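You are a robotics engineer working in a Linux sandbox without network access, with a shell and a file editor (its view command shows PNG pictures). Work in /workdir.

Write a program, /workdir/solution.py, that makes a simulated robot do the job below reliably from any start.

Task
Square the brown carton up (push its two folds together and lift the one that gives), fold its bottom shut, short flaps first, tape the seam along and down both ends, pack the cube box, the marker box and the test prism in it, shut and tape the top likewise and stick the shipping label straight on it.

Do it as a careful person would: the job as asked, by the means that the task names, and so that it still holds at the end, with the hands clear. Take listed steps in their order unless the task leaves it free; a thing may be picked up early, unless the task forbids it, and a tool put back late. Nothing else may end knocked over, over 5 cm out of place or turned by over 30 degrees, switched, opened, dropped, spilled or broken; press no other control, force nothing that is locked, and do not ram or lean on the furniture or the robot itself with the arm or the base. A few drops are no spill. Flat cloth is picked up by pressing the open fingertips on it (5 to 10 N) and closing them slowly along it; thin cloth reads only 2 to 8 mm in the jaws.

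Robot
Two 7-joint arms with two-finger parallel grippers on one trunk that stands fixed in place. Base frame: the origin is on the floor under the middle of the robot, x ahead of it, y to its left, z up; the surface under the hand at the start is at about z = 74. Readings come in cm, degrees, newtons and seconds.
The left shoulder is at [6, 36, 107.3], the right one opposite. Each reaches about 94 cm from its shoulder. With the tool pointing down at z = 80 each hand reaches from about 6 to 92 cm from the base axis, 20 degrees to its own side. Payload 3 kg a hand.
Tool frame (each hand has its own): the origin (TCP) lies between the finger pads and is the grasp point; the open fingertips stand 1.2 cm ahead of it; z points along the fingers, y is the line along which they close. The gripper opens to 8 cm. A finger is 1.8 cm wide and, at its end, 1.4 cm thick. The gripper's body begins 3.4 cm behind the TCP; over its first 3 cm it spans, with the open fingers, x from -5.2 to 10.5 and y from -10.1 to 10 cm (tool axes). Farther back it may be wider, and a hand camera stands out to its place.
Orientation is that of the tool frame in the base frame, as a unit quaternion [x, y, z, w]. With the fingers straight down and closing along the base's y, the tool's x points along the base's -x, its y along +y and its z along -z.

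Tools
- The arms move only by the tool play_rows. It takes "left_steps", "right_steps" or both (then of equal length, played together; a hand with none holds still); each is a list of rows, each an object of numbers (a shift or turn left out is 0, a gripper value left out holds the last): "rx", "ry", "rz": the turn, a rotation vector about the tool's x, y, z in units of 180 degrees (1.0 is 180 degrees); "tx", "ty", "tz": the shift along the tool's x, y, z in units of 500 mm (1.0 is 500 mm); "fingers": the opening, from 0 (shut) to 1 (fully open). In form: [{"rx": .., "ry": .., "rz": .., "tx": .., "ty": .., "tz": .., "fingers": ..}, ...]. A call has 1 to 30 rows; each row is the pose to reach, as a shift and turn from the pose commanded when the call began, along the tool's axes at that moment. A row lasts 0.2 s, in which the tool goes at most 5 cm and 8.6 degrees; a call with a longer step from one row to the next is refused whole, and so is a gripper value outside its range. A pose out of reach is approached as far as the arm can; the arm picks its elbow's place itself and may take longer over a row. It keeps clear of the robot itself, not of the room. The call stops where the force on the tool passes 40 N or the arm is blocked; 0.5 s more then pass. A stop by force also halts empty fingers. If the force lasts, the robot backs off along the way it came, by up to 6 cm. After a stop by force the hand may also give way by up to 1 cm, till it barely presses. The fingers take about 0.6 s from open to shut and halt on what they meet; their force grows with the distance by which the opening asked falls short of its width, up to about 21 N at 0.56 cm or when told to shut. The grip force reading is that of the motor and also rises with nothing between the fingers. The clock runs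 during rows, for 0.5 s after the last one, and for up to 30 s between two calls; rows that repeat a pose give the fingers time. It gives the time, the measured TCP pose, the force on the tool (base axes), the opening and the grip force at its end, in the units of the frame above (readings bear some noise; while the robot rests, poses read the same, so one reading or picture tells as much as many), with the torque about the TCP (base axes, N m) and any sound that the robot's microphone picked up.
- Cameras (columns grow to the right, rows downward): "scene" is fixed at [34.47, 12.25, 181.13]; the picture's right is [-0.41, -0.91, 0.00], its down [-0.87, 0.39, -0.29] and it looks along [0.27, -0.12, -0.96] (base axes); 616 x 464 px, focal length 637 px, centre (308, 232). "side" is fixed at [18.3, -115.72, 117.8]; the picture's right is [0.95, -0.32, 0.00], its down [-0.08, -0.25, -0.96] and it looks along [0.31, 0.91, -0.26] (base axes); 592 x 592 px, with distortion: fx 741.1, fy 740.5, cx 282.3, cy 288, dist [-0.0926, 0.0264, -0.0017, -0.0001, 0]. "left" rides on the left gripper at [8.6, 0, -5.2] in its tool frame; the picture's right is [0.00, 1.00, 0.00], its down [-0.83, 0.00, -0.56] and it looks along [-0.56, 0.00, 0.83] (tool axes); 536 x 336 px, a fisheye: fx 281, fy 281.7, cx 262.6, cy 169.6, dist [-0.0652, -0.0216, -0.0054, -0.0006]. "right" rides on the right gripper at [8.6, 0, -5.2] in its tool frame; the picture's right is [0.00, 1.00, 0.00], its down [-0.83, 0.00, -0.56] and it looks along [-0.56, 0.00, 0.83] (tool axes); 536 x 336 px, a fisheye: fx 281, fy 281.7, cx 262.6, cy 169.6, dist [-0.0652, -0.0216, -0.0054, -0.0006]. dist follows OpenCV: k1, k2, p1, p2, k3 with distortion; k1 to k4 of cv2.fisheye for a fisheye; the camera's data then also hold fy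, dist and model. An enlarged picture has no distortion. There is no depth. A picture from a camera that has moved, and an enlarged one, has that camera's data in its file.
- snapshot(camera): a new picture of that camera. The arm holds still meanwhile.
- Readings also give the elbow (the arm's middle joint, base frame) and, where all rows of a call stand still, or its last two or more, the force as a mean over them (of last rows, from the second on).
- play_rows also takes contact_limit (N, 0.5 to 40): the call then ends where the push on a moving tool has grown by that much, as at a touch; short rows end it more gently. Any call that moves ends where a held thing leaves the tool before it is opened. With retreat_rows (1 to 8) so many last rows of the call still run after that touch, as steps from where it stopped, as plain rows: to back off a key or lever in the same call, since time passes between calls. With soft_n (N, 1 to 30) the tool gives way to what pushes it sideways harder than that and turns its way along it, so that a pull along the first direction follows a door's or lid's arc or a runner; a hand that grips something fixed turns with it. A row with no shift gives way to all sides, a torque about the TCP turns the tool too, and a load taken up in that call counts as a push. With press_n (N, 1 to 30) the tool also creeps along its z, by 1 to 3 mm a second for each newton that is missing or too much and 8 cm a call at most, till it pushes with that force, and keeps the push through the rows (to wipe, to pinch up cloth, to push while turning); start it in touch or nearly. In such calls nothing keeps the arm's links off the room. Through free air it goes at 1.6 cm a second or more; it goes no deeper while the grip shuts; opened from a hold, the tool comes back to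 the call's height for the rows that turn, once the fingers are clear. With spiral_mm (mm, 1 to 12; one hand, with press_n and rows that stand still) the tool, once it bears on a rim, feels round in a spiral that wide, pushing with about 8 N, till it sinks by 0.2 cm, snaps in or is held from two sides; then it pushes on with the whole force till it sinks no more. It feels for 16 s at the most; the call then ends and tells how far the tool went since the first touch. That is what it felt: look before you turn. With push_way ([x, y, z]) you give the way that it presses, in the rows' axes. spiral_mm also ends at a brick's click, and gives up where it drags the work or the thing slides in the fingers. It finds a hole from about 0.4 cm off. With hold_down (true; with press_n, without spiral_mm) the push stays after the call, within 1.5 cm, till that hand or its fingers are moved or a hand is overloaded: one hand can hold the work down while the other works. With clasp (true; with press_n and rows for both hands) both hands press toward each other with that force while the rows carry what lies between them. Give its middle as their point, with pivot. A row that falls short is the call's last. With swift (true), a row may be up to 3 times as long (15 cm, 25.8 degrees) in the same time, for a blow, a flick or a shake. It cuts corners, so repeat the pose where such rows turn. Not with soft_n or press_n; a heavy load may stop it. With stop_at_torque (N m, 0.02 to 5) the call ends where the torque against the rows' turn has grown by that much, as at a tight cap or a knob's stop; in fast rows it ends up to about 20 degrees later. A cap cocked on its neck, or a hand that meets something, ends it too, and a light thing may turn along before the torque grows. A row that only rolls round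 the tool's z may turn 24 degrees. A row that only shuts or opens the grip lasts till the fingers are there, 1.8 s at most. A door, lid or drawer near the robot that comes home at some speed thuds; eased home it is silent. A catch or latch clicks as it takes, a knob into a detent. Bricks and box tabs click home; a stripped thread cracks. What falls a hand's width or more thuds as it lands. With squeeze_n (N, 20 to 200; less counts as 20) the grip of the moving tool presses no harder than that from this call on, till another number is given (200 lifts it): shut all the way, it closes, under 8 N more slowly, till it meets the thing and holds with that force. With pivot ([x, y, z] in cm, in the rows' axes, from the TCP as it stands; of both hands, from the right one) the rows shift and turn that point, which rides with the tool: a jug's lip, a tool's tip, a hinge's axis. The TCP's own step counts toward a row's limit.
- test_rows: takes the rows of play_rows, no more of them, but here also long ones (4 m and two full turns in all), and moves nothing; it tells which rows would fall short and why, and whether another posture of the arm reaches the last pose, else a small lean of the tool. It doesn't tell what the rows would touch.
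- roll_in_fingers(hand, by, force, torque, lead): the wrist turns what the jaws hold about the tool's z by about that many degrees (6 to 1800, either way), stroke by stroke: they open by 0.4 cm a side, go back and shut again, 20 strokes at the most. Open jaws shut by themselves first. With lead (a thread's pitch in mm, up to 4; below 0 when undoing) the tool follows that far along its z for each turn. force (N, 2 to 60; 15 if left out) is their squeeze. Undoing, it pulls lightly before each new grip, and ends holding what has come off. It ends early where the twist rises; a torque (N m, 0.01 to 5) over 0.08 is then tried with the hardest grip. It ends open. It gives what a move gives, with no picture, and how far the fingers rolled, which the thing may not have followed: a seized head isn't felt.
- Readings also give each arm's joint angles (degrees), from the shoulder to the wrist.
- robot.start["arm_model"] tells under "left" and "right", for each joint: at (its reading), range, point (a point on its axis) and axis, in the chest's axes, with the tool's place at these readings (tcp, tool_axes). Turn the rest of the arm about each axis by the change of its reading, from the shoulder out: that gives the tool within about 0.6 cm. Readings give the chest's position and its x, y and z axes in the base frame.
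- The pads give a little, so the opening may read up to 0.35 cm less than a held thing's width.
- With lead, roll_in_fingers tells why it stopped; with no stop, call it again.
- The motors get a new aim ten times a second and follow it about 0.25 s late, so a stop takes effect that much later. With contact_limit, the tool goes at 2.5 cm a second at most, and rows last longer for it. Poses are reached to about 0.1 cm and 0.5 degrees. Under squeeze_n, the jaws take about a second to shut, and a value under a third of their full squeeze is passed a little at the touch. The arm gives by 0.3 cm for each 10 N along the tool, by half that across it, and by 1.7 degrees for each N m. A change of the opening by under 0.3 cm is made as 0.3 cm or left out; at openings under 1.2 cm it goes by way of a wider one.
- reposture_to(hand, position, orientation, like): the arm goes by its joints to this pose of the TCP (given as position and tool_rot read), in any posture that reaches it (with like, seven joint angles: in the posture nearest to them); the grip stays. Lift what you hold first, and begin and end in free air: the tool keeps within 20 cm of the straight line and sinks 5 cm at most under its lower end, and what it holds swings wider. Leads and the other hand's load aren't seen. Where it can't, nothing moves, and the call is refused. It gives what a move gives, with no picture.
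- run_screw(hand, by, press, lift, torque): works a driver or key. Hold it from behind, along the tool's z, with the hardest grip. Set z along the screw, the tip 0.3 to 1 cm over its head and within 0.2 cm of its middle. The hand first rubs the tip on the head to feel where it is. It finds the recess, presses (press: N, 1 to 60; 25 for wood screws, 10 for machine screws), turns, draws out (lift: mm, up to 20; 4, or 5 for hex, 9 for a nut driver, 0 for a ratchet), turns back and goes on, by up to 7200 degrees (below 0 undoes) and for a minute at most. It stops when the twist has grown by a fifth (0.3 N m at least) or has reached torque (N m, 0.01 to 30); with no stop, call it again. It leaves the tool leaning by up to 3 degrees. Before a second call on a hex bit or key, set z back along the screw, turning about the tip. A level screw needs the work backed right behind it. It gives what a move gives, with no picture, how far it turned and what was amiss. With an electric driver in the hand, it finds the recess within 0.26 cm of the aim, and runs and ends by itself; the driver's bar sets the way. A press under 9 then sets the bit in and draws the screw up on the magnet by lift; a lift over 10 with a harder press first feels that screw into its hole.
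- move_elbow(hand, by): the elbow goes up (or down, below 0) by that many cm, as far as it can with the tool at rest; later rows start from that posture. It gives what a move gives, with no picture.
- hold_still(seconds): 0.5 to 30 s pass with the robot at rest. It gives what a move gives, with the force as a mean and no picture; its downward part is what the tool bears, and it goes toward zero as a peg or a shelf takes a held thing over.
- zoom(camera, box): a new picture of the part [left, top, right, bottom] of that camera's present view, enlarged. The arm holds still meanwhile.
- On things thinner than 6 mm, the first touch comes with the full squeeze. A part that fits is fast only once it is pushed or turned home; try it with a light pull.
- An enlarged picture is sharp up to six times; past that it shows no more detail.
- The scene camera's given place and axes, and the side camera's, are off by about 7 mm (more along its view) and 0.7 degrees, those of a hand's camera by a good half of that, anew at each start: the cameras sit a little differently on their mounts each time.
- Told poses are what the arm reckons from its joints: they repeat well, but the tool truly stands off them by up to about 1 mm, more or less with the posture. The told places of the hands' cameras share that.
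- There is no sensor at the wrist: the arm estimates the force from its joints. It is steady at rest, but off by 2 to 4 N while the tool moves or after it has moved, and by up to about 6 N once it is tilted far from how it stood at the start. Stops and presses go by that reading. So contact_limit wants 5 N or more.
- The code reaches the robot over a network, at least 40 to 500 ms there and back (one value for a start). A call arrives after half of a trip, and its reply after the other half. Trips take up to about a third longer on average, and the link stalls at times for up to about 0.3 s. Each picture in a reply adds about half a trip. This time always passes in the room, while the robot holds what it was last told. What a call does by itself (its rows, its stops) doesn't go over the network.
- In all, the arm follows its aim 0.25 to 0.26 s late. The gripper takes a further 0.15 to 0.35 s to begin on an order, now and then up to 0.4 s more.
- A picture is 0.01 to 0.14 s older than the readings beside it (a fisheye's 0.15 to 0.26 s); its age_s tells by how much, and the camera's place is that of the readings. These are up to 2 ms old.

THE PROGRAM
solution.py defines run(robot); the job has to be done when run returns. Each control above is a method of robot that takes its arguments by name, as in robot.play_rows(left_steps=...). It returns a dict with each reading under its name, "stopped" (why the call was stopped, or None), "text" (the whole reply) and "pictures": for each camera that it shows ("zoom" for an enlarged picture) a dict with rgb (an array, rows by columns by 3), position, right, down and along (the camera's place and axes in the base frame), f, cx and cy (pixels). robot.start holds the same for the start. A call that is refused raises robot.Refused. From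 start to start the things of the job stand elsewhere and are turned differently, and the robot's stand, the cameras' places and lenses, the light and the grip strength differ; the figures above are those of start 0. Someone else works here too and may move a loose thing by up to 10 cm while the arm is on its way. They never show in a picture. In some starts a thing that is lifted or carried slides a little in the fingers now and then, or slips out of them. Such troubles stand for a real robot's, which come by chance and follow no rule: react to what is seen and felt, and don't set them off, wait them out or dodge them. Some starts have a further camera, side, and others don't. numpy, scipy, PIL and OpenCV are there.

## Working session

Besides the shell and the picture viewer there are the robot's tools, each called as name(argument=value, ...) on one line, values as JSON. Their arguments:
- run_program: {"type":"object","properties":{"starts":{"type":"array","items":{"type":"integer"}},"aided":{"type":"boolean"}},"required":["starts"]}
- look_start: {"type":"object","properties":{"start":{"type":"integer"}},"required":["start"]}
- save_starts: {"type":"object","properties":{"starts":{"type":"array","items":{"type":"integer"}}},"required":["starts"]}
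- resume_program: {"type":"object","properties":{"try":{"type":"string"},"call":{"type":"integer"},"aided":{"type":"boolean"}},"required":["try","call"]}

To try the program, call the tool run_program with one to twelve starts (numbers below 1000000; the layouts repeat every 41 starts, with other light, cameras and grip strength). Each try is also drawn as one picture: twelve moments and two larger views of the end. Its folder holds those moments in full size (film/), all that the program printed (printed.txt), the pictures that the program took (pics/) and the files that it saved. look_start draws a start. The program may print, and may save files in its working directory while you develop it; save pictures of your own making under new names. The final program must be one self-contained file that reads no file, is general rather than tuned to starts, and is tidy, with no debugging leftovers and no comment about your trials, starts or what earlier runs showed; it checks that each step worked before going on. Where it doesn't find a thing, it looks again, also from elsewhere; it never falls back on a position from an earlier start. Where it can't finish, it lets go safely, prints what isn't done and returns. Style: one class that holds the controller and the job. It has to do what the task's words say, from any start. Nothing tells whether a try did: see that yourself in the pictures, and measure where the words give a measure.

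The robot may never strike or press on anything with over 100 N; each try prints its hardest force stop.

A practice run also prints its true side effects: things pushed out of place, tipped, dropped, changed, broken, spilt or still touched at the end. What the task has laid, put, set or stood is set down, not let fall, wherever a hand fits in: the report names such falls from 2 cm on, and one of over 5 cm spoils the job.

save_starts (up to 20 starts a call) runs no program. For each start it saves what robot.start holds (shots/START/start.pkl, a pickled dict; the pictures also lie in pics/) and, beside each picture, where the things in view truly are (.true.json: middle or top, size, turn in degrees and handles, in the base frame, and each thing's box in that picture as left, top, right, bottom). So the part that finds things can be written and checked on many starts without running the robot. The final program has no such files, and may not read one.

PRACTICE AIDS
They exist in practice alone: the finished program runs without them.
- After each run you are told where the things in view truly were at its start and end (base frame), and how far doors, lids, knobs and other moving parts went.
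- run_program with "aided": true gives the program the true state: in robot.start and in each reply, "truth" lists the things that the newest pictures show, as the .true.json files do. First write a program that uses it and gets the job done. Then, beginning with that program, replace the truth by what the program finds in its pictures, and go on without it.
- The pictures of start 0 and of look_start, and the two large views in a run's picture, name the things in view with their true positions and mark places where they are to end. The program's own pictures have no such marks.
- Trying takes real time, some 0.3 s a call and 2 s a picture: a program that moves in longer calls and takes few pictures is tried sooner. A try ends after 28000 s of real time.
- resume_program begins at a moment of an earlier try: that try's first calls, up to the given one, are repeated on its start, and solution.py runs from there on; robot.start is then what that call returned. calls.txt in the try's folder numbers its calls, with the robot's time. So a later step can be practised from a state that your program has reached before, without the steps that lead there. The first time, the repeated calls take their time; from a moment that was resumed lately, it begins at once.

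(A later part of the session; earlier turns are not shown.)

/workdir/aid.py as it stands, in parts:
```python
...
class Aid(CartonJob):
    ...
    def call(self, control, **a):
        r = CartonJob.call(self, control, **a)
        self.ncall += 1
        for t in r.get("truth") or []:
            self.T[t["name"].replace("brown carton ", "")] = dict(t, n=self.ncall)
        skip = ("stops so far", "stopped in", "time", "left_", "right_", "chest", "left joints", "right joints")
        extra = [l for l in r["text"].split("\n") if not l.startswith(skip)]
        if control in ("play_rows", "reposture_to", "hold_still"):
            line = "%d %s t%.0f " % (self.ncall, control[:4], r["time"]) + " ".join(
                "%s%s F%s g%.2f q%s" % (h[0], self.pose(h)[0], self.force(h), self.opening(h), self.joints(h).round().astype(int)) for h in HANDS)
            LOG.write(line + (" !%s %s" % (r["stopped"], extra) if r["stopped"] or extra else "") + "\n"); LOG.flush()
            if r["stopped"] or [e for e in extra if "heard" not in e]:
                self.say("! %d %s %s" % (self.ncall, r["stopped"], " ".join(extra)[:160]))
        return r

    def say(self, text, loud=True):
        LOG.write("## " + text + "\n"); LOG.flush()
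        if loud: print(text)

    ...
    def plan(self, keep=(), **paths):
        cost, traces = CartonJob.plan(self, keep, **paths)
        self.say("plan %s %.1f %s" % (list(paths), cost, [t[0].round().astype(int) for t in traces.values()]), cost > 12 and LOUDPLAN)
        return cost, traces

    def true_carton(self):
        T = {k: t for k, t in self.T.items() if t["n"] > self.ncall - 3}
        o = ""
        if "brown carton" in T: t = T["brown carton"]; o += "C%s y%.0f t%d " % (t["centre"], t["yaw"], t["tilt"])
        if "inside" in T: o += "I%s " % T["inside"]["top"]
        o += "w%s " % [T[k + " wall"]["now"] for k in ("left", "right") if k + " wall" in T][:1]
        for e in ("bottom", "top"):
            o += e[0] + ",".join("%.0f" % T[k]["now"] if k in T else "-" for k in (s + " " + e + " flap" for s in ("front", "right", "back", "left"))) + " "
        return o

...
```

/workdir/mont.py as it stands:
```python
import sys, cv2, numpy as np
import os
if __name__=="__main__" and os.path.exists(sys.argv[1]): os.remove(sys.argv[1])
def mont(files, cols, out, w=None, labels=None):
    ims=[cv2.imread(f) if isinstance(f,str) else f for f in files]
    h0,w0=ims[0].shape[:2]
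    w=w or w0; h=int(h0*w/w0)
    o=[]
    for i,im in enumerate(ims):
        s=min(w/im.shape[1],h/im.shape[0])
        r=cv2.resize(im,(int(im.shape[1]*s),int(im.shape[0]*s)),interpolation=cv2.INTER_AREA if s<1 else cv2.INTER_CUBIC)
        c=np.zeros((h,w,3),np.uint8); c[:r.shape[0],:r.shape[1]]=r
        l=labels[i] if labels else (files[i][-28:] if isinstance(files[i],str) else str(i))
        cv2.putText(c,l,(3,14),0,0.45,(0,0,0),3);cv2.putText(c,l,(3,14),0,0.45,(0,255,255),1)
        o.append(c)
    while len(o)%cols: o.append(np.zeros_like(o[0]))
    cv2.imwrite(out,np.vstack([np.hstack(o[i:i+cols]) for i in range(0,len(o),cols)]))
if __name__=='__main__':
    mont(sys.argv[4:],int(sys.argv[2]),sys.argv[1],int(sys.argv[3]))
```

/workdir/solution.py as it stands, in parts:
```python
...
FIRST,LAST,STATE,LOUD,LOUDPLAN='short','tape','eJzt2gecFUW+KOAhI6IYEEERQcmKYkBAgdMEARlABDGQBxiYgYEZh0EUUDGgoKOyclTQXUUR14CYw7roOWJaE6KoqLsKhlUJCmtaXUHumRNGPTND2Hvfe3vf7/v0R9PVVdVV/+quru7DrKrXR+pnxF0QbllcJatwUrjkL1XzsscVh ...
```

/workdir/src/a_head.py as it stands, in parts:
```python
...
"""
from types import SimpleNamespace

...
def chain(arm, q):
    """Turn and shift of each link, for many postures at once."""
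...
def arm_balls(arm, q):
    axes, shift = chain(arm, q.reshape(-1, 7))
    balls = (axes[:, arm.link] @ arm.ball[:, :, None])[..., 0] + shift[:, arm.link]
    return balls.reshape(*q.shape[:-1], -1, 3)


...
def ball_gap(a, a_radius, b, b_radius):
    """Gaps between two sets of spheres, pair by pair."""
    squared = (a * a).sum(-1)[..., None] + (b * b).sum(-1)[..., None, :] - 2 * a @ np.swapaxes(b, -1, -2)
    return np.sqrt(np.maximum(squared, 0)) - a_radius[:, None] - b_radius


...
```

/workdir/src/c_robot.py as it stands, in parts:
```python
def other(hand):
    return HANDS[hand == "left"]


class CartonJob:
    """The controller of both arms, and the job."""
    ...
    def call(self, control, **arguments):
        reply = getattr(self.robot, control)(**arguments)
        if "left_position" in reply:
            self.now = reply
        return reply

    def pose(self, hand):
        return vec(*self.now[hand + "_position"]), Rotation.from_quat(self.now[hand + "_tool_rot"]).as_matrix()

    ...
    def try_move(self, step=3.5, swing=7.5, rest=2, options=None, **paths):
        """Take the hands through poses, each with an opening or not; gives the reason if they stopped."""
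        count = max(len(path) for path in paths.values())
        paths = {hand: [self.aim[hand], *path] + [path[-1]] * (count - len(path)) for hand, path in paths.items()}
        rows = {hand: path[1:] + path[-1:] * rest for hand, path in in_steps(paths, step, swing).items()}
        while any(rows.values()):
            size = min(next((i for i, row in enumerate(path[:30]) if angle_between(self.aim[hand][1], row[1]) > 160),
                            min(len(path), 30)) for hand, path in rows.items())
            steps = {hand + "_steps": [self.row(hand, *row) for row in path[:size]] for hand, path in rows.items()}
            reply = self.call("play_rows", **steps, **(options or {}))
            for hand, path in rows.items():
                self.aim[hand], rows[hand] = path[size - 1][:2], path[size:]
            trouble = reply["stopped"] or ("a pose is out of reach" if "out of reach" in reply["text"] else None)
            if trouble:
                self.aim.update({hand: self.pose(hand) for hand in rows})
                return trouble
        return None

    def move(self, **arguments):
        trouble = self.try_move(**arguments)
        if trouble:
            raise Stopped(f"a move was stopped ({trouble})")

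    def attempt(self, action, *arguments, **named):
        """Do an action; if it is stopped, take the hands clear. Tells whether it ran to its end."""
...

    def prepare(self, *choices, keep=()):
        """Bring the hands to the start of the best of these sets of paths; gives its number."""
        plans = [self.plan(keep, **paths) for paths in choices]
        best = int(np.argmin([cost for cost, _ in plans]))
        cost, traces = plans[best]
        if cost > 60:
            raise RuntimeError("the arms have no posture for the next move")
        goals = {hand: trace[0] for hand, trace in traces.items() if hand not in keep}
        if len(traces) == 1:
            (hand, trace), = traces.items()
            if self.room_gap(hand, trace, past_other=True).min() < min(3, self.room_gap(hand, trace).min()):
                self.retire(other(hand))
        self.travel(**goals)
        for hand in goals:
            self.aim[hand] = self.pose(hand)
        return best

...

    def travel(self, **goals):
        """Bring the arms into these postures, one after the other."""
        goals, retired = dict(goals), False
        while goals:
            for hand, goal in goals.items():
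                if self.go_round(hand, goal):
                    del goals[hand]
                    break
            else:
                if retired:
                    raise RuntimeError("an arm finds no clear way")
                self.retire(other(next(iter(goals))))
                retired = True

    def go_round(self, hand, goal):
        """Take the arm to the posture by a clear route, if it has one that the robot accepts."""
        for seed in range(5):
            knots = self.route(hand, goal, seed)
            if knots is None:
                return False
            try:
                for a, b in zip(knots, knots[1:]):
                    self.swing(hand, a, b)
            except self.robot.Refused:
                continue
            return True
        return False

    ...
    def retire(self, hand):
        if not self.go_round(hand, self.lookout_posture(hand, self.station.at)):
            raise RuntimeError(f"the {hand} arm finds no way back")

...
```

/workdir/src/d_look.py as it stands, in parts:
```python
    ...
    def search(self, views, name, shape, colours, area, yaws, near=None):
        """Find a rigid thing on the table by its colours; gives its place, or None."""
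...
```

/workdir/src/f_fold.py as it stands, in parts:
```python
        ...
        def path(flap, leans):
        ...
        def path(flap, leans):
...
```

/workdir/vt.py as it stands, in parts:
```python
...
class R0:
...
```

resume_program(try="046_start0", call=71, aided=true)

```text
start 0: the program ran to its end; ended at 240 s after 22 calls; force stops 0; side effects: parcel left is still touched; parcel left bottom is still touched; picture: runs/049_start0/film.png
truly, at the start (base frame, cm): brown carton middle [59.2, -11.2, 74.2], turned -86.0 degrees; cube box middle [45.8, 42.3, 75.5], turned -3.0 degrees; brown carton inside top [54.8, -11.6, 82.3], turned -86.0 degrees; marker box middle [51.3, 20.2, 75.7], turned 110.0 degrees; test prism middle [58.3, 35.9, 75.8], turned 150.0 degrees; shipping label middle [71.8, 23.9, 81.5], turned -61.0 degrees; brown carton left bottom flap middle [50.3, -8.9, 74.8], turned to 0.0 degrees (shut 90.0, open 0.0); brown carton front bottom flap middle [50.1, -11.9, 74.2], turned to 0.0 degrees (shut 90.0, open 0.0); brown carton left wall middle [59.0, -8.2, 74.8], turned to 2.0 degrees (shut 90.0, open 0.0); brown carton back bottom flap middle [51.3, -27.9, 75.1], turned to 0.0 degrees (shut 90.0, open 0.0); brown carton back wall middle [60.4, -27.2, 75.1], turned to 178.0 degrees (shut 90.0, open 0.0); brown carton right bottom flap middle [51.9, -30.8, 74.5], turned to -0.0 degrees (shut 90.0, open 0.0); brown carton right wall middle [60.7, -30.2, 74.5], turned to 2.0 degrees (shut 90.0, open 0.0); brown carton left top flap middle [67.7, -7.6, 74.8], turned to 0.0 degrees (shut 90.0, open 0.0); brown carton front top flap middle [68.3, -10.5, 74.2], turned to 0.0 degrees (shut 90.0, open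 0.0); brown carton back top flap middle [69.5, -26.5, 75.1], turned to 0.0 degrees (shut 90.0, open 0.0)
truly, at the end (base frame, cm): brown carton middle [45.8, -13.3, 87.1], turned -70.0 degrees; cube box middle [45.8, 42.3, 75.5], turned -3.0 degrees; brown carton inside top [53.4, -10.5, 91.6], turned -70.0 degrees; marker box middle [51.3, 20.2, 75.7], turned 110.0 degrees; test prism middle [58.3, 35.9, 75.8], turned 150.0 degrees; shipping label middle [71.8, 23.9, 81.5], turned -61.0 degrees; brown carton left bottom flap middle [50.4, -2.4, 88.5], turned to 145.5 degrees (shut 90.0, open 0.0); brown carton left wall middle [49.6, -0.2, 87.1], turned to 88.4 degrees (shut 90.0, open 0.0); brown carton left top flap middle [49.6, -0.2, 78.4], turned to -0.0 degrees (shut 90.0, open 0.0); brown carton back wall middle [61.3, -8.0, 87.1], turned to 91.6 degrees (shut 90.0, open 0.0); brown carton back bottom flap middle [64.1, -6.9, 94.9], turned to -48.8 degrees (shut 90.0, open 0.0); brown carton back top flap middle [61.2, -8.0, 78.0], turned to 0.8 degrees (shut 90.0, open 0.0); brown carton front bottom flap middle [43.1, -14.3, 95.1], turned to -45.4 degrees (shut 90.0, open 0.0); brown carton right bottom flap middle [56.1, -17.3, 92.0], turned to 87.0 degrees (shut 90.0, open 0.0); brown carton front top flap middle [45.8, -13.3, 78.0], turned to 0.8 degrees (shut 90.0, open 0.0); brown carton right wall middle [57.4, -21.1, 87.1], turned to 88.4 degrees (shut 90.0, open 0.0)
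truly, parts that move: brown carton left bottom flap turns from 90 (shut) to 0 (open) degrees: 0 at the start, 0 to 145.5 on the way, 145.5 at the end; brown carton front bottom flap turns from 90 (shut) to 0 (open) degrees: 0 at the start, -45.8 to 0 on the way, -45.4 at the end; brown carton left wall turns from 90 (shut) to 0 (open) degrees: 2 at the start, 2 to 89 on the way, 88.4 at the end; brown carton back bottom flap turns from 90 (shut) to 0 (open) degrees: 0 at the start, -49.2 to 0 on the way, -48.8 at the end; brown carton back wall turns from 90 (shut) to 0 (open) degrees: 178 at the start, 91 to 178 on the way, 91.6 at the end; brown carton right bottom flap turns from 90 (shut) to 0 (open) degrees: -0 at the start, -0 to 144.5 on the way, 87 at the end; brown carton right wall turns from 90 (shut) to 0 (open) degrees: 2 at the start, 2 to 89 on the way, 88.4 at the end; brown carton left top flap turns from 90 (shut) to 0 (open) degrees: 0 at the start, 0 to 0 on the way, -0 at the end
saw [ 53.3 -10.7] y-71.2 o89.1 f[-45.  88. -46.  -5.] s0.89 | C[45.4, -13.4, 87.1] y-71 t90 I[53.1, -10.8, 91.6] w[89.0] b-46,87,-49,-0 t1,0,-,-0 
! 93 stopped in row 28 (right hand): the held thing left the tool; the commanded pose is now the measured one 
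FAILED in short call 93: a move was stopped (stopped in row 28 (right hand): the held thing left the tool; the commanded pose is now the measured one)
```

```bash
cd /workdir; python - <<'E'
s=open('src/c_robot.py').read()
s=s.replace('''            for hand, path in rows.items():
                self.aim[hand], rows[hand] = path[size - 1][:2], path[size:]
            trouble = reply["stopped"] or ("a pose is out of reach" if "out of reach" in reply["text"] else None)
            if trouble:
                self.aim.update({hand: self.pose(hand) for hand in rows})
                return trouble
        return None
''','''            trouble = reply["stopped"] or ("a pose is out of reach" if "out of reach" in reply["text"] else None)
            if trouble:
                self.aim.update({hand: self.pose(hand) for hand in rows})
                brushed = re.search(r"row (\\d+) \\((\\w+) hand\\): the held thing left", trouble)
                if not brushed or self.held[brushed[2]]:
                    return trouble
                size = int(brushed[1])
            else:
                self.aim.update({hand: path[size - 1][:2] for hand, path in rows.items()})
            rows = {hand: path[size:] for hand, path in rows.items()}
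        return None
''')
open('src/c_robot.py','w').write(s)
s=open('src/a_head.py').read()
s=s.replace("from types import","import re\nfrom types import")
open('src/a_head.py','w').write(s)
E
./mk first=short last=tape from=046_start0:splay plans
```

```text
resume 046_start0 call 71
```

resume_program(try="046_start0", call=71, aided=true)

```text
start 0: the program ran to its end; ended at 303 s after 52 calls; force stops 0; side effects: none; picture: runs/050_start0/film.png
truly, at the start (base frame, cm): brown carton middle [59.2, -11.2, 74.2], turned -86.0 degrees; cube box middle [45.8, 42.3, 75.5], turned -3.0 degrees; brown carton inside top [54.8, -11.6, 82.3], turned -86.0 degrees; marker box middle [51.3, 20.2, 75.7], turned 110.0 degrees; test prism middle [58.3, 35.9, 75.8], turned 150.0 degrees; shipping label middle [71.8, 23.9, 81.5], turned -61.0 degrees; brown carton left bottom flap middle [50.3, -8.9, 74.8], turned to 0.0 degrees (shut 90.0, open 0.0); brown carton front bottom flap middle [50.1, -11.9, 74.2], turned to 0.0 degrees (shut 90.0, open 0.0); brown carton left wall middle [59.0, -8.2, 74.8], turned to 2.0 degrees (shut 90.0, open 0.0); brown carton back bottom flap middle [51.3, -27.9, 75.1], turned to 0.0 degrees (shut 90.0, open 0.0); brown carton back wall middle [60.4, -27.2, 75.1], turned to 178.0 degrees (shut 90.0, open 0.0); brown carton right bottom flap middle [51.9, -30.8, 74.5], turned to -0.0 degrees (shut 90.0, open 0.0); brown carton right wall middle [60.7, -30.2, 74.5], turned to 2.0 degrees (shut 90.0, open 0.0); brown carton left top flap middle [67.7, -7.6, 74.8], turned to 0.0 degrees (shut 90.0, open 0.0); brown carton front top flap middle [68.3, -10.5, 74.2], turned to 0.0 degrees (shut 90.0, open 0.0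); brown carton back top flap middle [69.5, -26.5, 75.1], turned to 0.0 degrees (shut 90.0, open 0.0)
truly, at the end (base frame, cm): brown carton middle [45.5, -12.0, 87.1], turned -70.0 degrees; cube box middle [45.8, 42.3, 75.5], turned -3.0 degrees; brown carton inside top [53.2, -9.2, 91.6], turned -70.0 degrees; marker box middle [51.3, 20.2, 75.7], turned 110.0 degrees; test prism middle [58.3, 35.9, 75.8], turned 150.0 degrees; shipping label middle [71.8, 23.9, 81.5], turned -61.0 degrees; brown carton front bottom flap middle [42.8, -13.0, 95.1], turned to -45.4 degrees (shut 90.0, open 0.0); brown carton back bottom flap middle [63.9, -5.7, 94.9], turned to -48.8 degrees (shut 90.0, open 0.0); brown carton back wall middle [61.0, -6.8, 87.1], turned to 91.4 degrees (shut 90.0, open 0.0); brown carton left bottom flap middle [50.7, -2.7, 91.9], turned to 88.9 degrees (shut 90.0, open 0.0); brown carton right bottom flap middle [55.8, -16.0, 92.0], turned to 87.0 degrees (shut 90.0, open 0.0); brown carton left wall middle [49.4, 1.1, 87.1], turned to 88.6 degrees (shut 90.0, open 0.0); brown carton right wall middle [57.1, -19.9, 87.1], turned to 88.6 degrees (shut 90.0, open 0.0); brown carton back top flap middle [60.9, -6.8, 78.0], turned to 1.2 degrees (shut 90.0, open 0.0); brown carton front top flap middle [45.5, -12.0, 78.0], turned to 0.5 degrees (shut 90.0, open 0.0); leaflet middle [87.2, -10.1, 87.3], turned -99.0 degrees
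truly, parts that move: brown carton left bottom flap turns from 90 (shut) to 0 (open) degrees: 0 at the start, 0 to 146.7 on the way, 88.9 at the end; brown carton front bottom flap turns from 90 (shut) to 0 (open) degrees: 0 at the start, -45.8 to 0 on the way, -45.4 at the end; brown carton left wall turns from 90 (shut) to 0 (open) degrees: 2 at the start, 2 to 89.3 on the way, 88.6 at the end; brown carton back bottom flap turns from 90 (shut) to 0 (open) degrees: 0 at the start, -49.2 to 0 on the way, -48.8 at the end; brown carton back wall turns from 90 (shut) to 0 (open) degrees: 178 at the start, 90.7 to 178 on the way, 91.4 at the end; brown carton right bottom flap turns from 90 (shut) to 0 (open) degrees: -0 at the start, -0 to 145.8 on the way, 87 at the end; brown carton right wall turns from 90 (shut) to 0 (open) degrees: 2 at the start, 2 to 89.3 on the way, 88.6 at the end; brown carton left top flap turns from 90 (shut) to 0 (open) degrees: 0 at the start, 0 to 0 on the way, -0 at the end
! 78 stopped in row 28 (right hand): the held thing left the tool; the commanded pose is now the measured one 
saw [ 53.4 -10.6] y-71.5 o89.1 f[-45.  88. -46.  -5.] s0.89 | C[45.4, -13.3, 87.1] y-72 t90 I[53.2, -10.7, 91.6] w[89.0] b-46,87,-49,-0 t1,0,-,-0 
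! 94 stopped in row 28 (right hand): the held thing left the tool; the commanded pose is now the measured one 
saw [53.4 -9.2] y-69.9 o88.9 f[-44.  89. -45.  88.] s0.90 | C[45.5, -12.0, 87.1] y-70 t90 I[53.2, -9.2, 91.6] w[88.6] b-45,87,-49,89 t0,0,-,-0 
== short call 103 t 262 cpu 1
plan ['left', 'right'] 24.1 [array([   5,   47,   46,   64,  -32,   81, -114]), array([105, -62, -60, 145, -51,  83,  55])]
plan ['left', 'right'] 22.2 [array([   5,   47,   46,   64,  -32,   81, -114]), array([102, -57, -58, 145, -47,  79,  52])]
plan ['left', 'right'] 21.6 [array([   5,   47,   46,   64,  -32,   81, -114]), array([102, -57, -58, 145, -47,  79,  52])]
plan ['left', 'right'] 22.4 [array([   3,   41,   47,   75,  -42,   72, -107]), array([105, -62, -60, 145, -51,  83,  55])]
plan ['left', 'right'] 20.4 [array([   3,   41,   47,   75,  -42,   72, -107]), array([102, -57, -58, 145, -47,  79,  52])]
plan ['left', 'right'] 19.9 [array([   3,   41,   47,   75,  -42,   72, -107]), array([102, -57, -58, 145, -47,  79,  52])]
plan ['right', 'left'] 21.2 [array([101,  14, -47, 108,  11,  63,  70]), array([  -6,   38,   47,   78,  -28,   75, -158])]
plan ['right', 'left'] 21.1 [array([ 93,  12, -38, 108,   9,  62,  72]), array([  -6,   38,   47,   78,  -28,   75, -158])]
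plan ['right', 'left'] 70.3 [array([ 78,  11, -22, 108,   4,  62,  75]), array([  -6,   38,   47,   78,  -28,   75, -158])]
plan ['right', 'left'] 17.2 [array([101,  14, -47, 108,  11,  63,  70]), array([ -19,   36,   59,   92,  -38,   60, -151])]
plan ['right', 'left'] 17.0 [array([ 93,  12, -38, 108,   9,  62,  72]), array([ -19,   36,   59,   92,  -38,   60, -151])]
plan ['right', 'left'] 54.1 [array([ 78,  11, -22, 108,   4,  62,  75]), array([ -19,   36,   59,   92,  -38,   60, -151])]
! 118 None left hand out of reach, approached as far as the arm can: row 15 (row 15: the arm would meet the other arm; short by 2.1 cm and 6.0 degrees)
FAILED in long call 118: a move was stopped (a pose is out of reach)
```

```bash
cd /workdir; grep "^11[0-9] " runs/050_start0/log.txt | cut -c1-200; cat > /tmp/g.py <<'E'
import sys,re; sys.path.insert(0,'/workdir')
from vt import *
j=CartonJob(R0(0))
for l in open(glob.glob('/workdir/runs/'+sys.argv[1]+'*')[0]+'/log.txt'):
    m=re.findall(r'q\[([^\]]*)\]',l)
    if len(m)==2 and (len(sys.argv)<3 or l.split()[0] in sys.argv[2:]):
        a,b=[np.array(x.split(),float) for x in m]
        G=ball_gap(arm_balls(j.arm['left'],a),j.arm['left'].radius,arm_balls(j.arm['right'],b),j.arm['right'].radius)
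        o=np.argsort(G.ravel())[:4]
        if G.min()<4 or len(sys.argv)>2: print(l.split()[0],[(int(i//33),int(i%33),round(G.ravel()[i],1)) for i in o],'!' in l)
E
python /tmp/g.py 050 117 118; python /tmp/g.py 044;python /tmp/g.py 045; python /tmp/g.py 046
```

```text
110 repo t284 l[ 38.2 -14.8 105.4] F[0.2 1.  0.2] g0.00 q[ 95  13 -40 108  10  62  71] r[ 70.3 -30.4 113.7] F[ 0.3 -0.3  1.7] g6.50 q[ -52   18   66  101  -31   62 -140]
111 repo t286 l[ 38.1 -14.8 105.3] F[-0.5 -0.3 -0.9] g0.00 q[ 95  13 -40 108   9  62  71] r[ 68.6 -30.6 119.8] F[-0.1  0.8  1.4] g6.50 q[ -49    5   65  104  -44   65 -140]
112 repo t288 l[ 38.1 -14.8 105.3] F[-1.3  0.8  0.2] g0.00 q[ 95  13 -40 108   9  62  71] r[ 72.2 -25.4 104.2] F[-1.3 -1.5  2.6] g6.50 q[ -39   33   64  100  -56   66 -146]
113 repo t290 l[ 38.1 -14.8 105.3] F[-1.   0.8  0.3] g0.00 q[ 95  13 -40 108   9  62  71] r[ 85.8 -27.4 109.3] F[-0.8  2.1  1.8] g6.50 q[ -33   45   57   79  -56   47 -130]
114 repo t292 l[ 38.1 -14.8 105.3] F[-0.6 -0.1  0.1] g0.00 q[ 95  13 -40 108   9  62  71] r[ 81.9 -55.2 115.1] F[ 0.1 -0.2  2. ] g6.50 q[ -52   43   62   72  -55   64 -143]
115 repo t294 l[ 38.1 -14.8 105.3] F[ 0.3  0.  -0.2] g0.00 q[ 95  13 -40 108   9  62  71] r[ 80.8 -45.6 102.6] F[-0.4  1.   1.4] g6.50 q[ -45   48   55   76  -37   65 -155]
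116 repo t298 l[ 38.6  13.1 115. ] F[ 0.3 -1.4  0.3] g0.00 q[ 36 -34  -2 141   3  65 -25] r[ 80.8 -45.6 102.6] F[0.  1.1 1.2] g6.50 q[ -45   48   55   76  -37   65 -155]
117 repo t299 l[ 38.7  13.  115. ] F[0.6 0.  1.3] g0.00 q[ 36 -33  -2 141   3  65 -25] r[ 68.7  -3.5 105.5] F[-0.2  1.2  0.9] g6.50 q[ -18   36   57   92  -38   60 -152]
118 play t303 l[ 38.1 -12.9 106. ] F[-1.4  0.5  0.9] g0.00 q[ 34   7  23 112  -4  61  74] r[ 68.8  -3.6 105.5] F[-0.7  0.1  1.5] g0.00 q[ -18   36   58   92  -37   59 -152] !None ['left hand out of re
117 [(19, 15, np.float64(20.3)), (19, 16, np.float64(21.0)), (24, 16, np.float64(21.5)), (22, 15, np.float64(21.6))] False
118 [(12, 7, np.float64(6.8)), (12, 8, np.float64(6.9)), (13, 8, np.float64(7.8)), (15, 8, np.float64(8.3))] True
44 [(19, 19, np.float64(2.8)), (24, 19, np.float64(7.3)), (18, 19, np.float64(7.4)), (19, 18, np.float64(7.5))] False
45 [(19, 19, np.float64(1.0)), (19, 18, np.float64(5.7)), (18, 19, np.float64(5.7)), (19, 24, np.float64(6.1))] False
46 [(19, 19, np.float64(0.0)), (18, 19, np.float64(4.6)), (19, 18, np.float64(4.7)), (24, 19, np.float64(4.9))] False
47 [(19, 19, np.float64(0.3)), (18, 19, np.float64(4.8)), (19, 18, np.float64(4.9)), (24, 19, np.float64(5.2))] False
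48 [(19, 19, np.float64(0.1)), (19, 18, np.float64(4.7)), (18, 19, np.float64(4.8)), (19, 24, np.float64(4.9))] False
49 [(19, 19, np.float64(0.9)), (24, 19, np.float64(5.1)), (18, 19, np.float64(5.3)), (19, 18, np.float64(5.6))] False
50 [(19, 19, np.float64(3.0)), (19, 18, np.float64(7.6)), (19, 24, np.float64(7.7)), (18, 19, np.float64(7.7))] False
73 [(10, 13, np.float64(1.1)), (10, 12, np.float64(1.5)), (22, 22, np.float64(1.6)), (12, 12, np.float64(2.9))] False
75 [(10, 13, np.float64(3.0)), (10, 12, np.float64(3.8)), (10, 14, np.float64(5.2)), (22, 22, np.float64(6.7))] False
95 [(31, 19, np.float64(3.8)), (28, 19, np.float64(3.8)), (26, 19, np.float64(3.8)), (27, 19, np.float64(3.8))] False
112 [(22, 22, np.float64(3.8)), (23, 24, np.float64(4.1)), (24, 23, np.float64(4.2)), (30, 27, np.float64(4.5))] False
113 [(22, 22, np.float64(3.9)), (23, 24, np.float64(4.3)), (24, 23, np.float64(4.4)), (32, 31, np.float64(4.7))] False
61 [(10, 13, np.float64(3.6)), (22, 22, np.float64(4.3)), (10, 14, np.float64(4.5)), (10, 12, np.float64(5.6))] False
```

```bash
cd /workdir; python - <<'E'
s=open('aid.py').read()
s=s.replace('''        r = CartonJob.call(self, control, **a)
''','''        try:
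            r = CartonJob.call(self, control, **a)
        except self.robot.Refused as e:
            self.say("REFUSED %s %s %s: %s" % (control, a.get("hand"), np.round(a.get("like", 0)), str(e)[:200]), LOUDPLAN); raise
''')
s=s.replace('''cost > 12 and LOUDPLAN)''','''False)''')
s=s.replace('''    def true_carton(self):''','''    def prepare(self, *choices, keep=()):
        self.costs = []
        try:
            return CartonJob.prepare(self, *choices, keep=keep)
        finally:
            if min(self.costs) > 12: self.say("costs %s" % np.minimum(self.costs, 999).round().astype(int), LOUDPLAN)

    def true_carton(self):''')
s=s.replace('''        self.say("plan %s''','''        self.costs = getattr(self, "costs", []) + [cost]
        self.say("plan %s''')
open('aid.py','w').write(s)
s=open('src/c_robot.py').read()
a=s.index('    def travel(self'); b=s.index('    def go_round')
s=s[:a]+'''    def travel(self, **goals):
        """Bring the arms into these postures, one after the other; an arm that is in the way makes room first."""
        for order in (list(goals), list(goals)[::-1]):
            if all(self.go_round(hand, goals[hand]) for hand in order):
                return
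        for order in (list(goals), list(goals)[::-1]):
            self.retire(other(order[0]))
            if all(self.go_round(hand, goals[hand]) for hand in order):
                return
        raise RuntimeError("an arm finds no clear way")

'''+s[b:]
open('src/c_robot.py','w').write(s)
E
./mk first=long last=tape from=050_start0:short plans; grep -h -B3 -A3 "repo" runs/050_start0/log.txt | sed -n '/^104/,/^110/p' | cut -c1-200
```

```text
resume 050_start0 call 103
104 repo t271 l[ 38.1 -14.7 105.3] F[-1.7  2.3  0.3] g0.00 q[ 95  13 -40 108   9  62  71] r[ 38.6 -33.  115. ] F[-0.8  1.1  0.7] g6.50 q[ 16 -47 -11 148  -2  73 -50]
105 repo t273 l[ 38.1 -14.8 105.3] F[0.2 0.9 0.2] g0.00 q[ 95  13 -40 108   9  62  71] r[ 39.5 -40.  118. ] F[-0.2  0.4  0.4] g6.50 q[  8 -37  -6 136 -15  88 -82]
106 repo t275 l[ 38.1 -14.8 105.3] F[0.2 0.8 0.7] g0.00 q[ 95  13 -40 108   9  62  71] r[ 51.9 -53.  129.5] F[-0.1  1.2  1.4] g6.50 q[-20 -27   5 123 -21  59 -96]
107 repo t277 l[ 38.1 -14.8 105.4] F[ 0.6 -0.1 -0.7] g0.00 q[ 95  13 -40 108  10  63  71] r[ 67.8 -29.6 114.4] F[-0.6  0.7  1. ] g6.50 q[ -14    4   26  108  -29   59 -124]
108 repo t280 l[ 38.1 -14.8 105.4] F[ 0.8  0.3 -0.6] g0.00 q[ 95  13 -40 108  10  62  71] r[ 67.6 -55.9 133.7] F[ 0.2 -1.7  1.5] g6.50 q[ -44    4   36   86  -36   70 -133]
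109 repo t282 l[ 38.1 -14.8 105.4] F[ 1.   0.  -0.2] g0.00 q[ 95  13 -40 108  10  63  71] r[ 68.2 -34.9 134. ] F[-0.2  0.4  1.4] g6.50 q[ -39   10   54   76  -30   87 -136]
110 repo t284 l[ 38.2 -14.8 105.4] F[0.2 1.  0.2] g0.00 q[ 95  13 -40 108  10  62  71] r[ 70.3 -30.4 113.7] F[ 0.3 -0.3  1.7] g6.50 q[ -52   18   66  101  -31   62 -140]
```

resume_program(try="050_start0", call=103, aided=true)

```text
start 0: the program ran to its end; ended at 352 s after 63 calls; force stops 0; side effects: none; picture: runs/051_start0/film.png
truly, at the start (base frame, cm): brown carton middle [59.2, -11.2, 74.2], turned -86.0 degrees; cube box middle [45.8, 42.3, 75.5], turned -3.0 degrees; brown carton inside top [54.8, -11.6, 82.3], turned -86.0 degrees; marker box middle [51.3, 20.2, 75.7], turned 110.0 degrees; test prism middle [58.3, 35.9, 75.8], turned 150.0 degrees; shipping label middle [71.8, 23.9, 81.5], turned -61.0 degrees; brown carton left bottom flap middle [50.3, -8.9, 74.8], turned to 0.0 degrees (shut 90.0, open 0.0); brown carton front bottom flap middle [50.1, -11.9, 74.2], turned to 0.0 degrees (shut 90.0, open 0.0); brown carton left wall middle [59.0, -8.2, 74.8], turned to 2.0 degrees (shut 90.0, open 0.0); brown carton back bottom flap middle [51.3, -27.9, 75.1], turned to 0.0 degrees (shut 90.0, open 0.0); brown carton back wall middle [60.4, -27.2, 75.1], turned to 178.0 degrees (shut 90.0, open 0.0); brown carton right bottom flap middle [51.9, -30.8, 74.5], turned to -0.0 degrees (shut 90.0, open 0.0); brown carton right wall middle [60.7, -30.2, 74.5], turned to 2.0 degrees (shut 90.0, open 0.0); brown carton left top flap middle [67.7, -7.6, 74.8], turned to 0.0 degrees (shut 90.0, open 0.0); brown carton front top flap middle [68.3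, -10.5, 74.2], turned to 0.0 degrees (shut 90.0, open 0.0); brown carton back top flap middle [69.5, -26.5, 75.1], turned to 0.0 degrees (shut 90.0, open 0.0)
truly, at the end (base frame, cm): brown carton middle [45.5, -12.0, 87.1], turned -70.0 degrees; cube box middle [45.8, 42.3, 75.5], turned -3.0 degrees; brown carton inside top [53.2, -9.2, 91.6], turned -70.0 degrees; marker box middle [51.3, 20.2, 75.7], turned 110.0 degrees; test prism middle [58.3, 35.9, 75.8], turned 150.0 degrees; shipping label middle [71.8, 23.9, 81.5], turned -61.0 degrees; brown carton back bottom flap middle [63.9, -5.7, 94.9], turned to -48.8 degrees (shut 90.0, open 0.0); brown carton back wall middle [61.0, -6.8, 87.1], turned to 91.4 degrees (shut 90.0, open 0.0); brown carton right bottom flap middle [55.8, -16.0, 92.0], turned to 87.0 degrees (shut 90.0, open 0.0); brown carton left bottom flap middle [50.7, -2.7, 91.9], turned to 88.9 degrees (shut 90.0, open 0.0); brown carton front bottom flap middle [42.8, -13.0, 95.1], turned to -45.4 degrees (shut 90.0, open 0.0); brown carton left wall middle [49.4, 1.1, 87.1], turned to 88.6 degrees (shut 90.0, open 0.0); brown carton right wall middle [57.1, -19.9, 87.1], turned to 88.6 degrees (shut 90.0, open 0.0); brown carton back top flap middle [60.9, -6.8, 78.0], turned to 1.2 degrees (shut 90.0, open 0.0); leaflet middle [87.2, -10.1, 87.3], turned -99.0 degrees; brown carton left top flap middle [49.4, 1.1, 78.4], turned to -0.0 degrees (shut 90.0, open 0.0)
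truly, parts that move: brown carton left bottom flap turns from 90 (shut) to 0 (open) degrees: 0 at the start, 0 to 146.7 on the way, 88.9 at the end; brown carton front bottom flap turns from 90 (shut) to 0 (open) degrees: 0 at the start, -45.8 to 0 on the way, -45.4 at the end; brown carton left wall turns from 90 (shut) to 0 (open) degrees: 2 at the start, 2 to 89.3 on the way, 88.6 at the end; brown carton back bottom flap turns from 90 (shut) to 0 (open) degrees: 0 at the start, -49.2 to 0 on the way, -48.8 at the end; brown carton back wall turns from 90 (shut) to 0 (open) degrees: 178 at the start, 90.7 to 178 on the way, 91.4 at the end; brown carton right bottom flap turns from 90 (shut) to 0 (open) degrees: -0 at the start, -0 to 145.8 on the way, 87 at the end; brown carton right wall turns from 90 (shut) to 0 (open) degrees: 2 at the start, 2 to 89.3 on the way, 88.6 at the end; brown carton left top flap turns from 90 (shut) to 0 (open) degrees: 0 at the start, 0 to 0 on the way, -0 at the end
REFUSED reposture_to right [ -19.   36.   59.   92.  -38.   60. -151.]: it found no way there; nothing moved
REFUSED reposture_to right [ -19.   36.   59.   92.  -38.   60. -151.]: it found no way there; nothing moved
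REFUSED reposture_to right [ -19.   36.   59.   92.  -38.   60. -151.]: it found no way there; nothing moved
REFUSED reposture_to right [ -19.   36.   59.   92.  -38.   60. -151.]: it found no way there; nothing moved
REFUSED reposture_to right [ -19.   36.   59.   92.  -38.   60. -151.]: it found no way there; nothing moved
REFUSED reposture_to right [ -19.   36.   59.   92.  -38.   60. -151.]: it found no way there; nothing moved
REFUSED reposture_to right [ -19.   36.   59.   92.  -38.   60. -151.]: it found no way there; nothing moved
REFUSED reposture_to right [ -19.   36.   59.   92.  -38.   60. -151.]: it found no way there; nothing moved
REFUSED reposture_to right [ -19.   36.   59.   92.  -38.   60. -151.]: it found no way there; nothing moved
REFUSED reposture_to right [ -19.   36.   59.   92.  -38.   60. -151.]: it found no way there; nothing moved
REFUSED reposture_to right [ -19.   36.   59.   92.  -38.   60. -151.]: it found no way there; nothing moved
REFUSED reposture_to right [ -19.   36.   59.   92.  -38.   60. -151.]: it found no way there; nothing moved
REFUSED reposture_to right [ -19.   36.   59.   92.  -38.   60. -151.]: it found no way there; nothing moved
REFUSED reposture_to right [ -19.   36.   59.   92.  -38.   60. -151.]: it found no way there; nothing moved
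REFUSED reposture_to right [ -19.   36.   59.   92.  -38.   60. -151.]: it found no way there; nothing moved
REFUSED reposture_to left [ 93.  12. -38. 108.   9.  62.  72.]: it found no way there; nothing moved
REFUSED reposture_to left [ 93.  12. -38. 108.   9.  62.  72.]: it found no way there; nothing moved
REFUSED reposture_to left [ 93.  12. -38. 108.   9.  62.  72.]: it found no way there; nothing moved
REFUSED reposture_to left [ 93.  12. -38. 108.   9.  62.  72.]: it found no way there; nothing moved
REFUSED reposture_to left [ 93.  12. -38. 108.   9.  62.  72.]: it found no way there; nothing moved
costs [24 22 22 22 20 20 21 21 70 17 17 54]
FAILED in long call 146: an arm finds no clear way
```

```bash
cd /workdir; cat > /tmp/g2.py <<'E'
import sys,re; sys.path.insert(0,'/workdir')
from vt import *
j=CartonJob(R0(0))
def gp(a,b):
    a,b=np.array(a,float),np.array(b,float)
    A,B=arm_balls(j.arm['left'],a),arm_balls(j.arm['right'],b)
    G=ball_gap(A,j.arm['left'].radius,B,j.arm['right'].radius); o=np.argsort(G.ravel())[:6]
    print([(int(i//33),int(i%33),round(float(G.ravel()[i]),1)) for i in o])
    return A,B
A,B=gp([93,12,-38,108,9,62,72],[-19,36,59,92,-38,60,-151])
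print(np.c_[np.arange(20),A[:20],B[:20],j.arm['left'].radius[:20]].round(1))
gp([34,7,23,112,-4,61,74],[-18,36,58,92,-37,59,-152])
E
python /tmp/g2.py; grep -h "meet the other" runs/*/printed.txt runs/*/log.txt | cut -c1-250 | head -20
```

```text
[(12, 7, 5.1), (12, 8, 5.5), (13, 8, 6.7), (13, 7, 7.0), (15, 8, 7.6), (15, 7, 8.6)]
[[  0.   11.5  35.7 107.3   7.8 -30.8 107.3   6.5]
 [  1.    0.5  36.3 107.3   4.2 -41.2 107.3   6.5]
 [  2.    5.8  32.7 122.8  14.8 -39.  120.1   6. ]
 [  3.    5.7  29.4 138.2  23.6 -42.  132.9   6. ]
 [  4.   14.9  25.9 137.6  26.5 -32.6 133.2   6.2]
 [  5.    5.9  19.7 136.2  31.8 -40.4 127.6   6.2]
 [  6.   13.1  17.5 143.   35.5 -36.2 136.2   6. ]
 [  7.   18.1  11.2 138.9  41.4 -30.1 133.2   6. ]
 [  8.   20.1   3.7 135.3  48.8 -26.6 130.8   5.5]
 [  9.   21.1  -5.7 131.2  58.4 -23.8 128.3   4. ]
 [ 10.   26.6 -12.7 126.6  64.9 -17.  125.    5. ]
 [ 11.   32.9  -7.7 126.5  59.  -11.7 124.3   5.5]
 [ 12.   38.4 -14.5 130.4  63.9  -5.4 129.6   5. ]
 [ 13.   38.4 -14.6 124.4  65.1  -5.  123.7   5. ]
 [ 14.   38.4 -14.7 118.9  66.1  -4.6 118.3   4.5]
 [ 15.   40.5 -20.3 118.5  64.2   1.1 117.9   3. ]
 [ 16.   40.9 -21.6 112.8  64.9   2.8 112.2   3.4]
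 [ 17.   39.3 -17.1 112.7  66.5  -1.7 112.2   3.4]
 [ 18.   37.5 -12.4 112.6  68.2  -6.4 112.2   3.4]
 [ 19.   35.8  -7.9 112.5  69.8 -11.  112.1   3.4]]
[(12, 7, 6.8), (12, 8, 6.9), (13, 8, 7.8), (15, 8, 8.3), (13, 7, 8.5), (15, 7, 9.5)]
   ! 2 None ['right hand out of reach, approached as far as the arm can: row 3 (row 3: the arm would meet the other arm; short by 0.5 cm and 1.0 degrees)']
   ! 3 None ['left hand out of reach, approached as far as the arm can: row 2 (row 2: the arm would meet the other arm; short by 0.5 cm and 0.0 degrees)']
! 118 None left hand out of reach, approached as far as the arm can: row 15 (row 15: the arm would meet the other arm; short by 2.1 cm and 6.0 degrees)
118 play t303 l[ 38.1 -12.9 106. ] F[-1.4  0.5  0.9] g0.00 q[ 34   7  23 112  -4  61  74] r[ 68.8  -3.6 105.5] F[-0.7  0.1  1.5] g0.00 q[ -18   36   58   92  -37   59 -152] !None ['left hand out of reach, approached as far as the arm can: row 15 (row
## ! 118 None left hand out of reach, approached as far as the arm can: row 15 (row 15: the arm would meet the other arm; short by 2.1 cm and 6.0 degrees)
```

```bash
cd /workdir; cat > /tmp/g3.py <<'E'
import sys,re; sys.path.insert(0,'/workdir')
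from vt import *
j=CartonJob(R0(0))
def skel(h,q):
    arm=j.arm[h]; ax,sh=chain(arm,q[None]); P=(ax[0]@arm.point[:,:,None])[...,0]+sh[0]; B=arm_balls(arm,q)
    el=(B[4]+B[5])/2
    return [(B[0]/2+B[1]/2,el),(el,B[11]),(B[11],B[12]),(B[12],B[14]),(B[16],B[19])]
def sd(a,b):
    s=np.linspace(0,1,25)[:,None]; A=a[0]+(a[1]-a[0])*s; B=b[0]+(b[1]-b[0])*s
    return np.linalg.norm(A[:,None]-B,axis=2).min()
N=['up','fore','wr','fl','hand']
best={}
for f in sorted(glob.glob('/workdir/runs/0[45]*/log.txt')):
  for l in open(f):
    m=re.findall(r'q\[([^\]]*)\]',l)
    if len(m)==2:
        a,b=[np.array(x.split(),float) for x in m]; A,B=skel('left',a),skel('right',b)
        D=np.array([[sd(x,y) for y in B] for x in A])
        if 'meet' in l: print('FAIL',D.round(1))
        else:
            for i in range(5):
                for k in range(5):
                    if D[i,k]<best.get((i,k),(99,))[0]: best[i,k]=(D[i,k],f[14:17],l.split()[0])
print(np.array([[best[i,k][0] for k in range(5)] for i in range(5)]).round(1))
a,b=np.array([93,12,-38,108,9,62,72.]),np.array([-19,36,59,92,-38,60,-151.]); A,B=skel('left',a),skel('right',b); print(np.array([[sd(x,y) for y in B] for x in A]).round(1))
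E
python /tmp/g3.py
```

```text
FAIL [[65.2 59.7 60.3 60.3 61.7]
 [31.8 21.1 26.1 30.2 35.2]
 [25.5 13.  21.7 26.6 35.1]
 [25.5 12.4 20.5 26.6 30.9]
 [26.3 15.1 22.7 29.1 29.3]]
[[37.4 37.4 44.5 44.5 41.4]
 [29.  22.7 16.5 16.1 19.4]
 [21.9 13.5 12.9 12.9 17.9]
 [21.9 13.5 12.9 12.9 14.4]
 [20.8 16.5 16.7 14.3  6. ]]
[[61.8 58.5 60.7 61.  62.7]
 [29.3 19.8 26.5 31.2 36.6]
 [23.9 11.5 21.7 27.1 35.8]
 [23.9 11.  20.8 27.1 31.6]
 [25.5 15.  23.4 30.1 30.8]]
```

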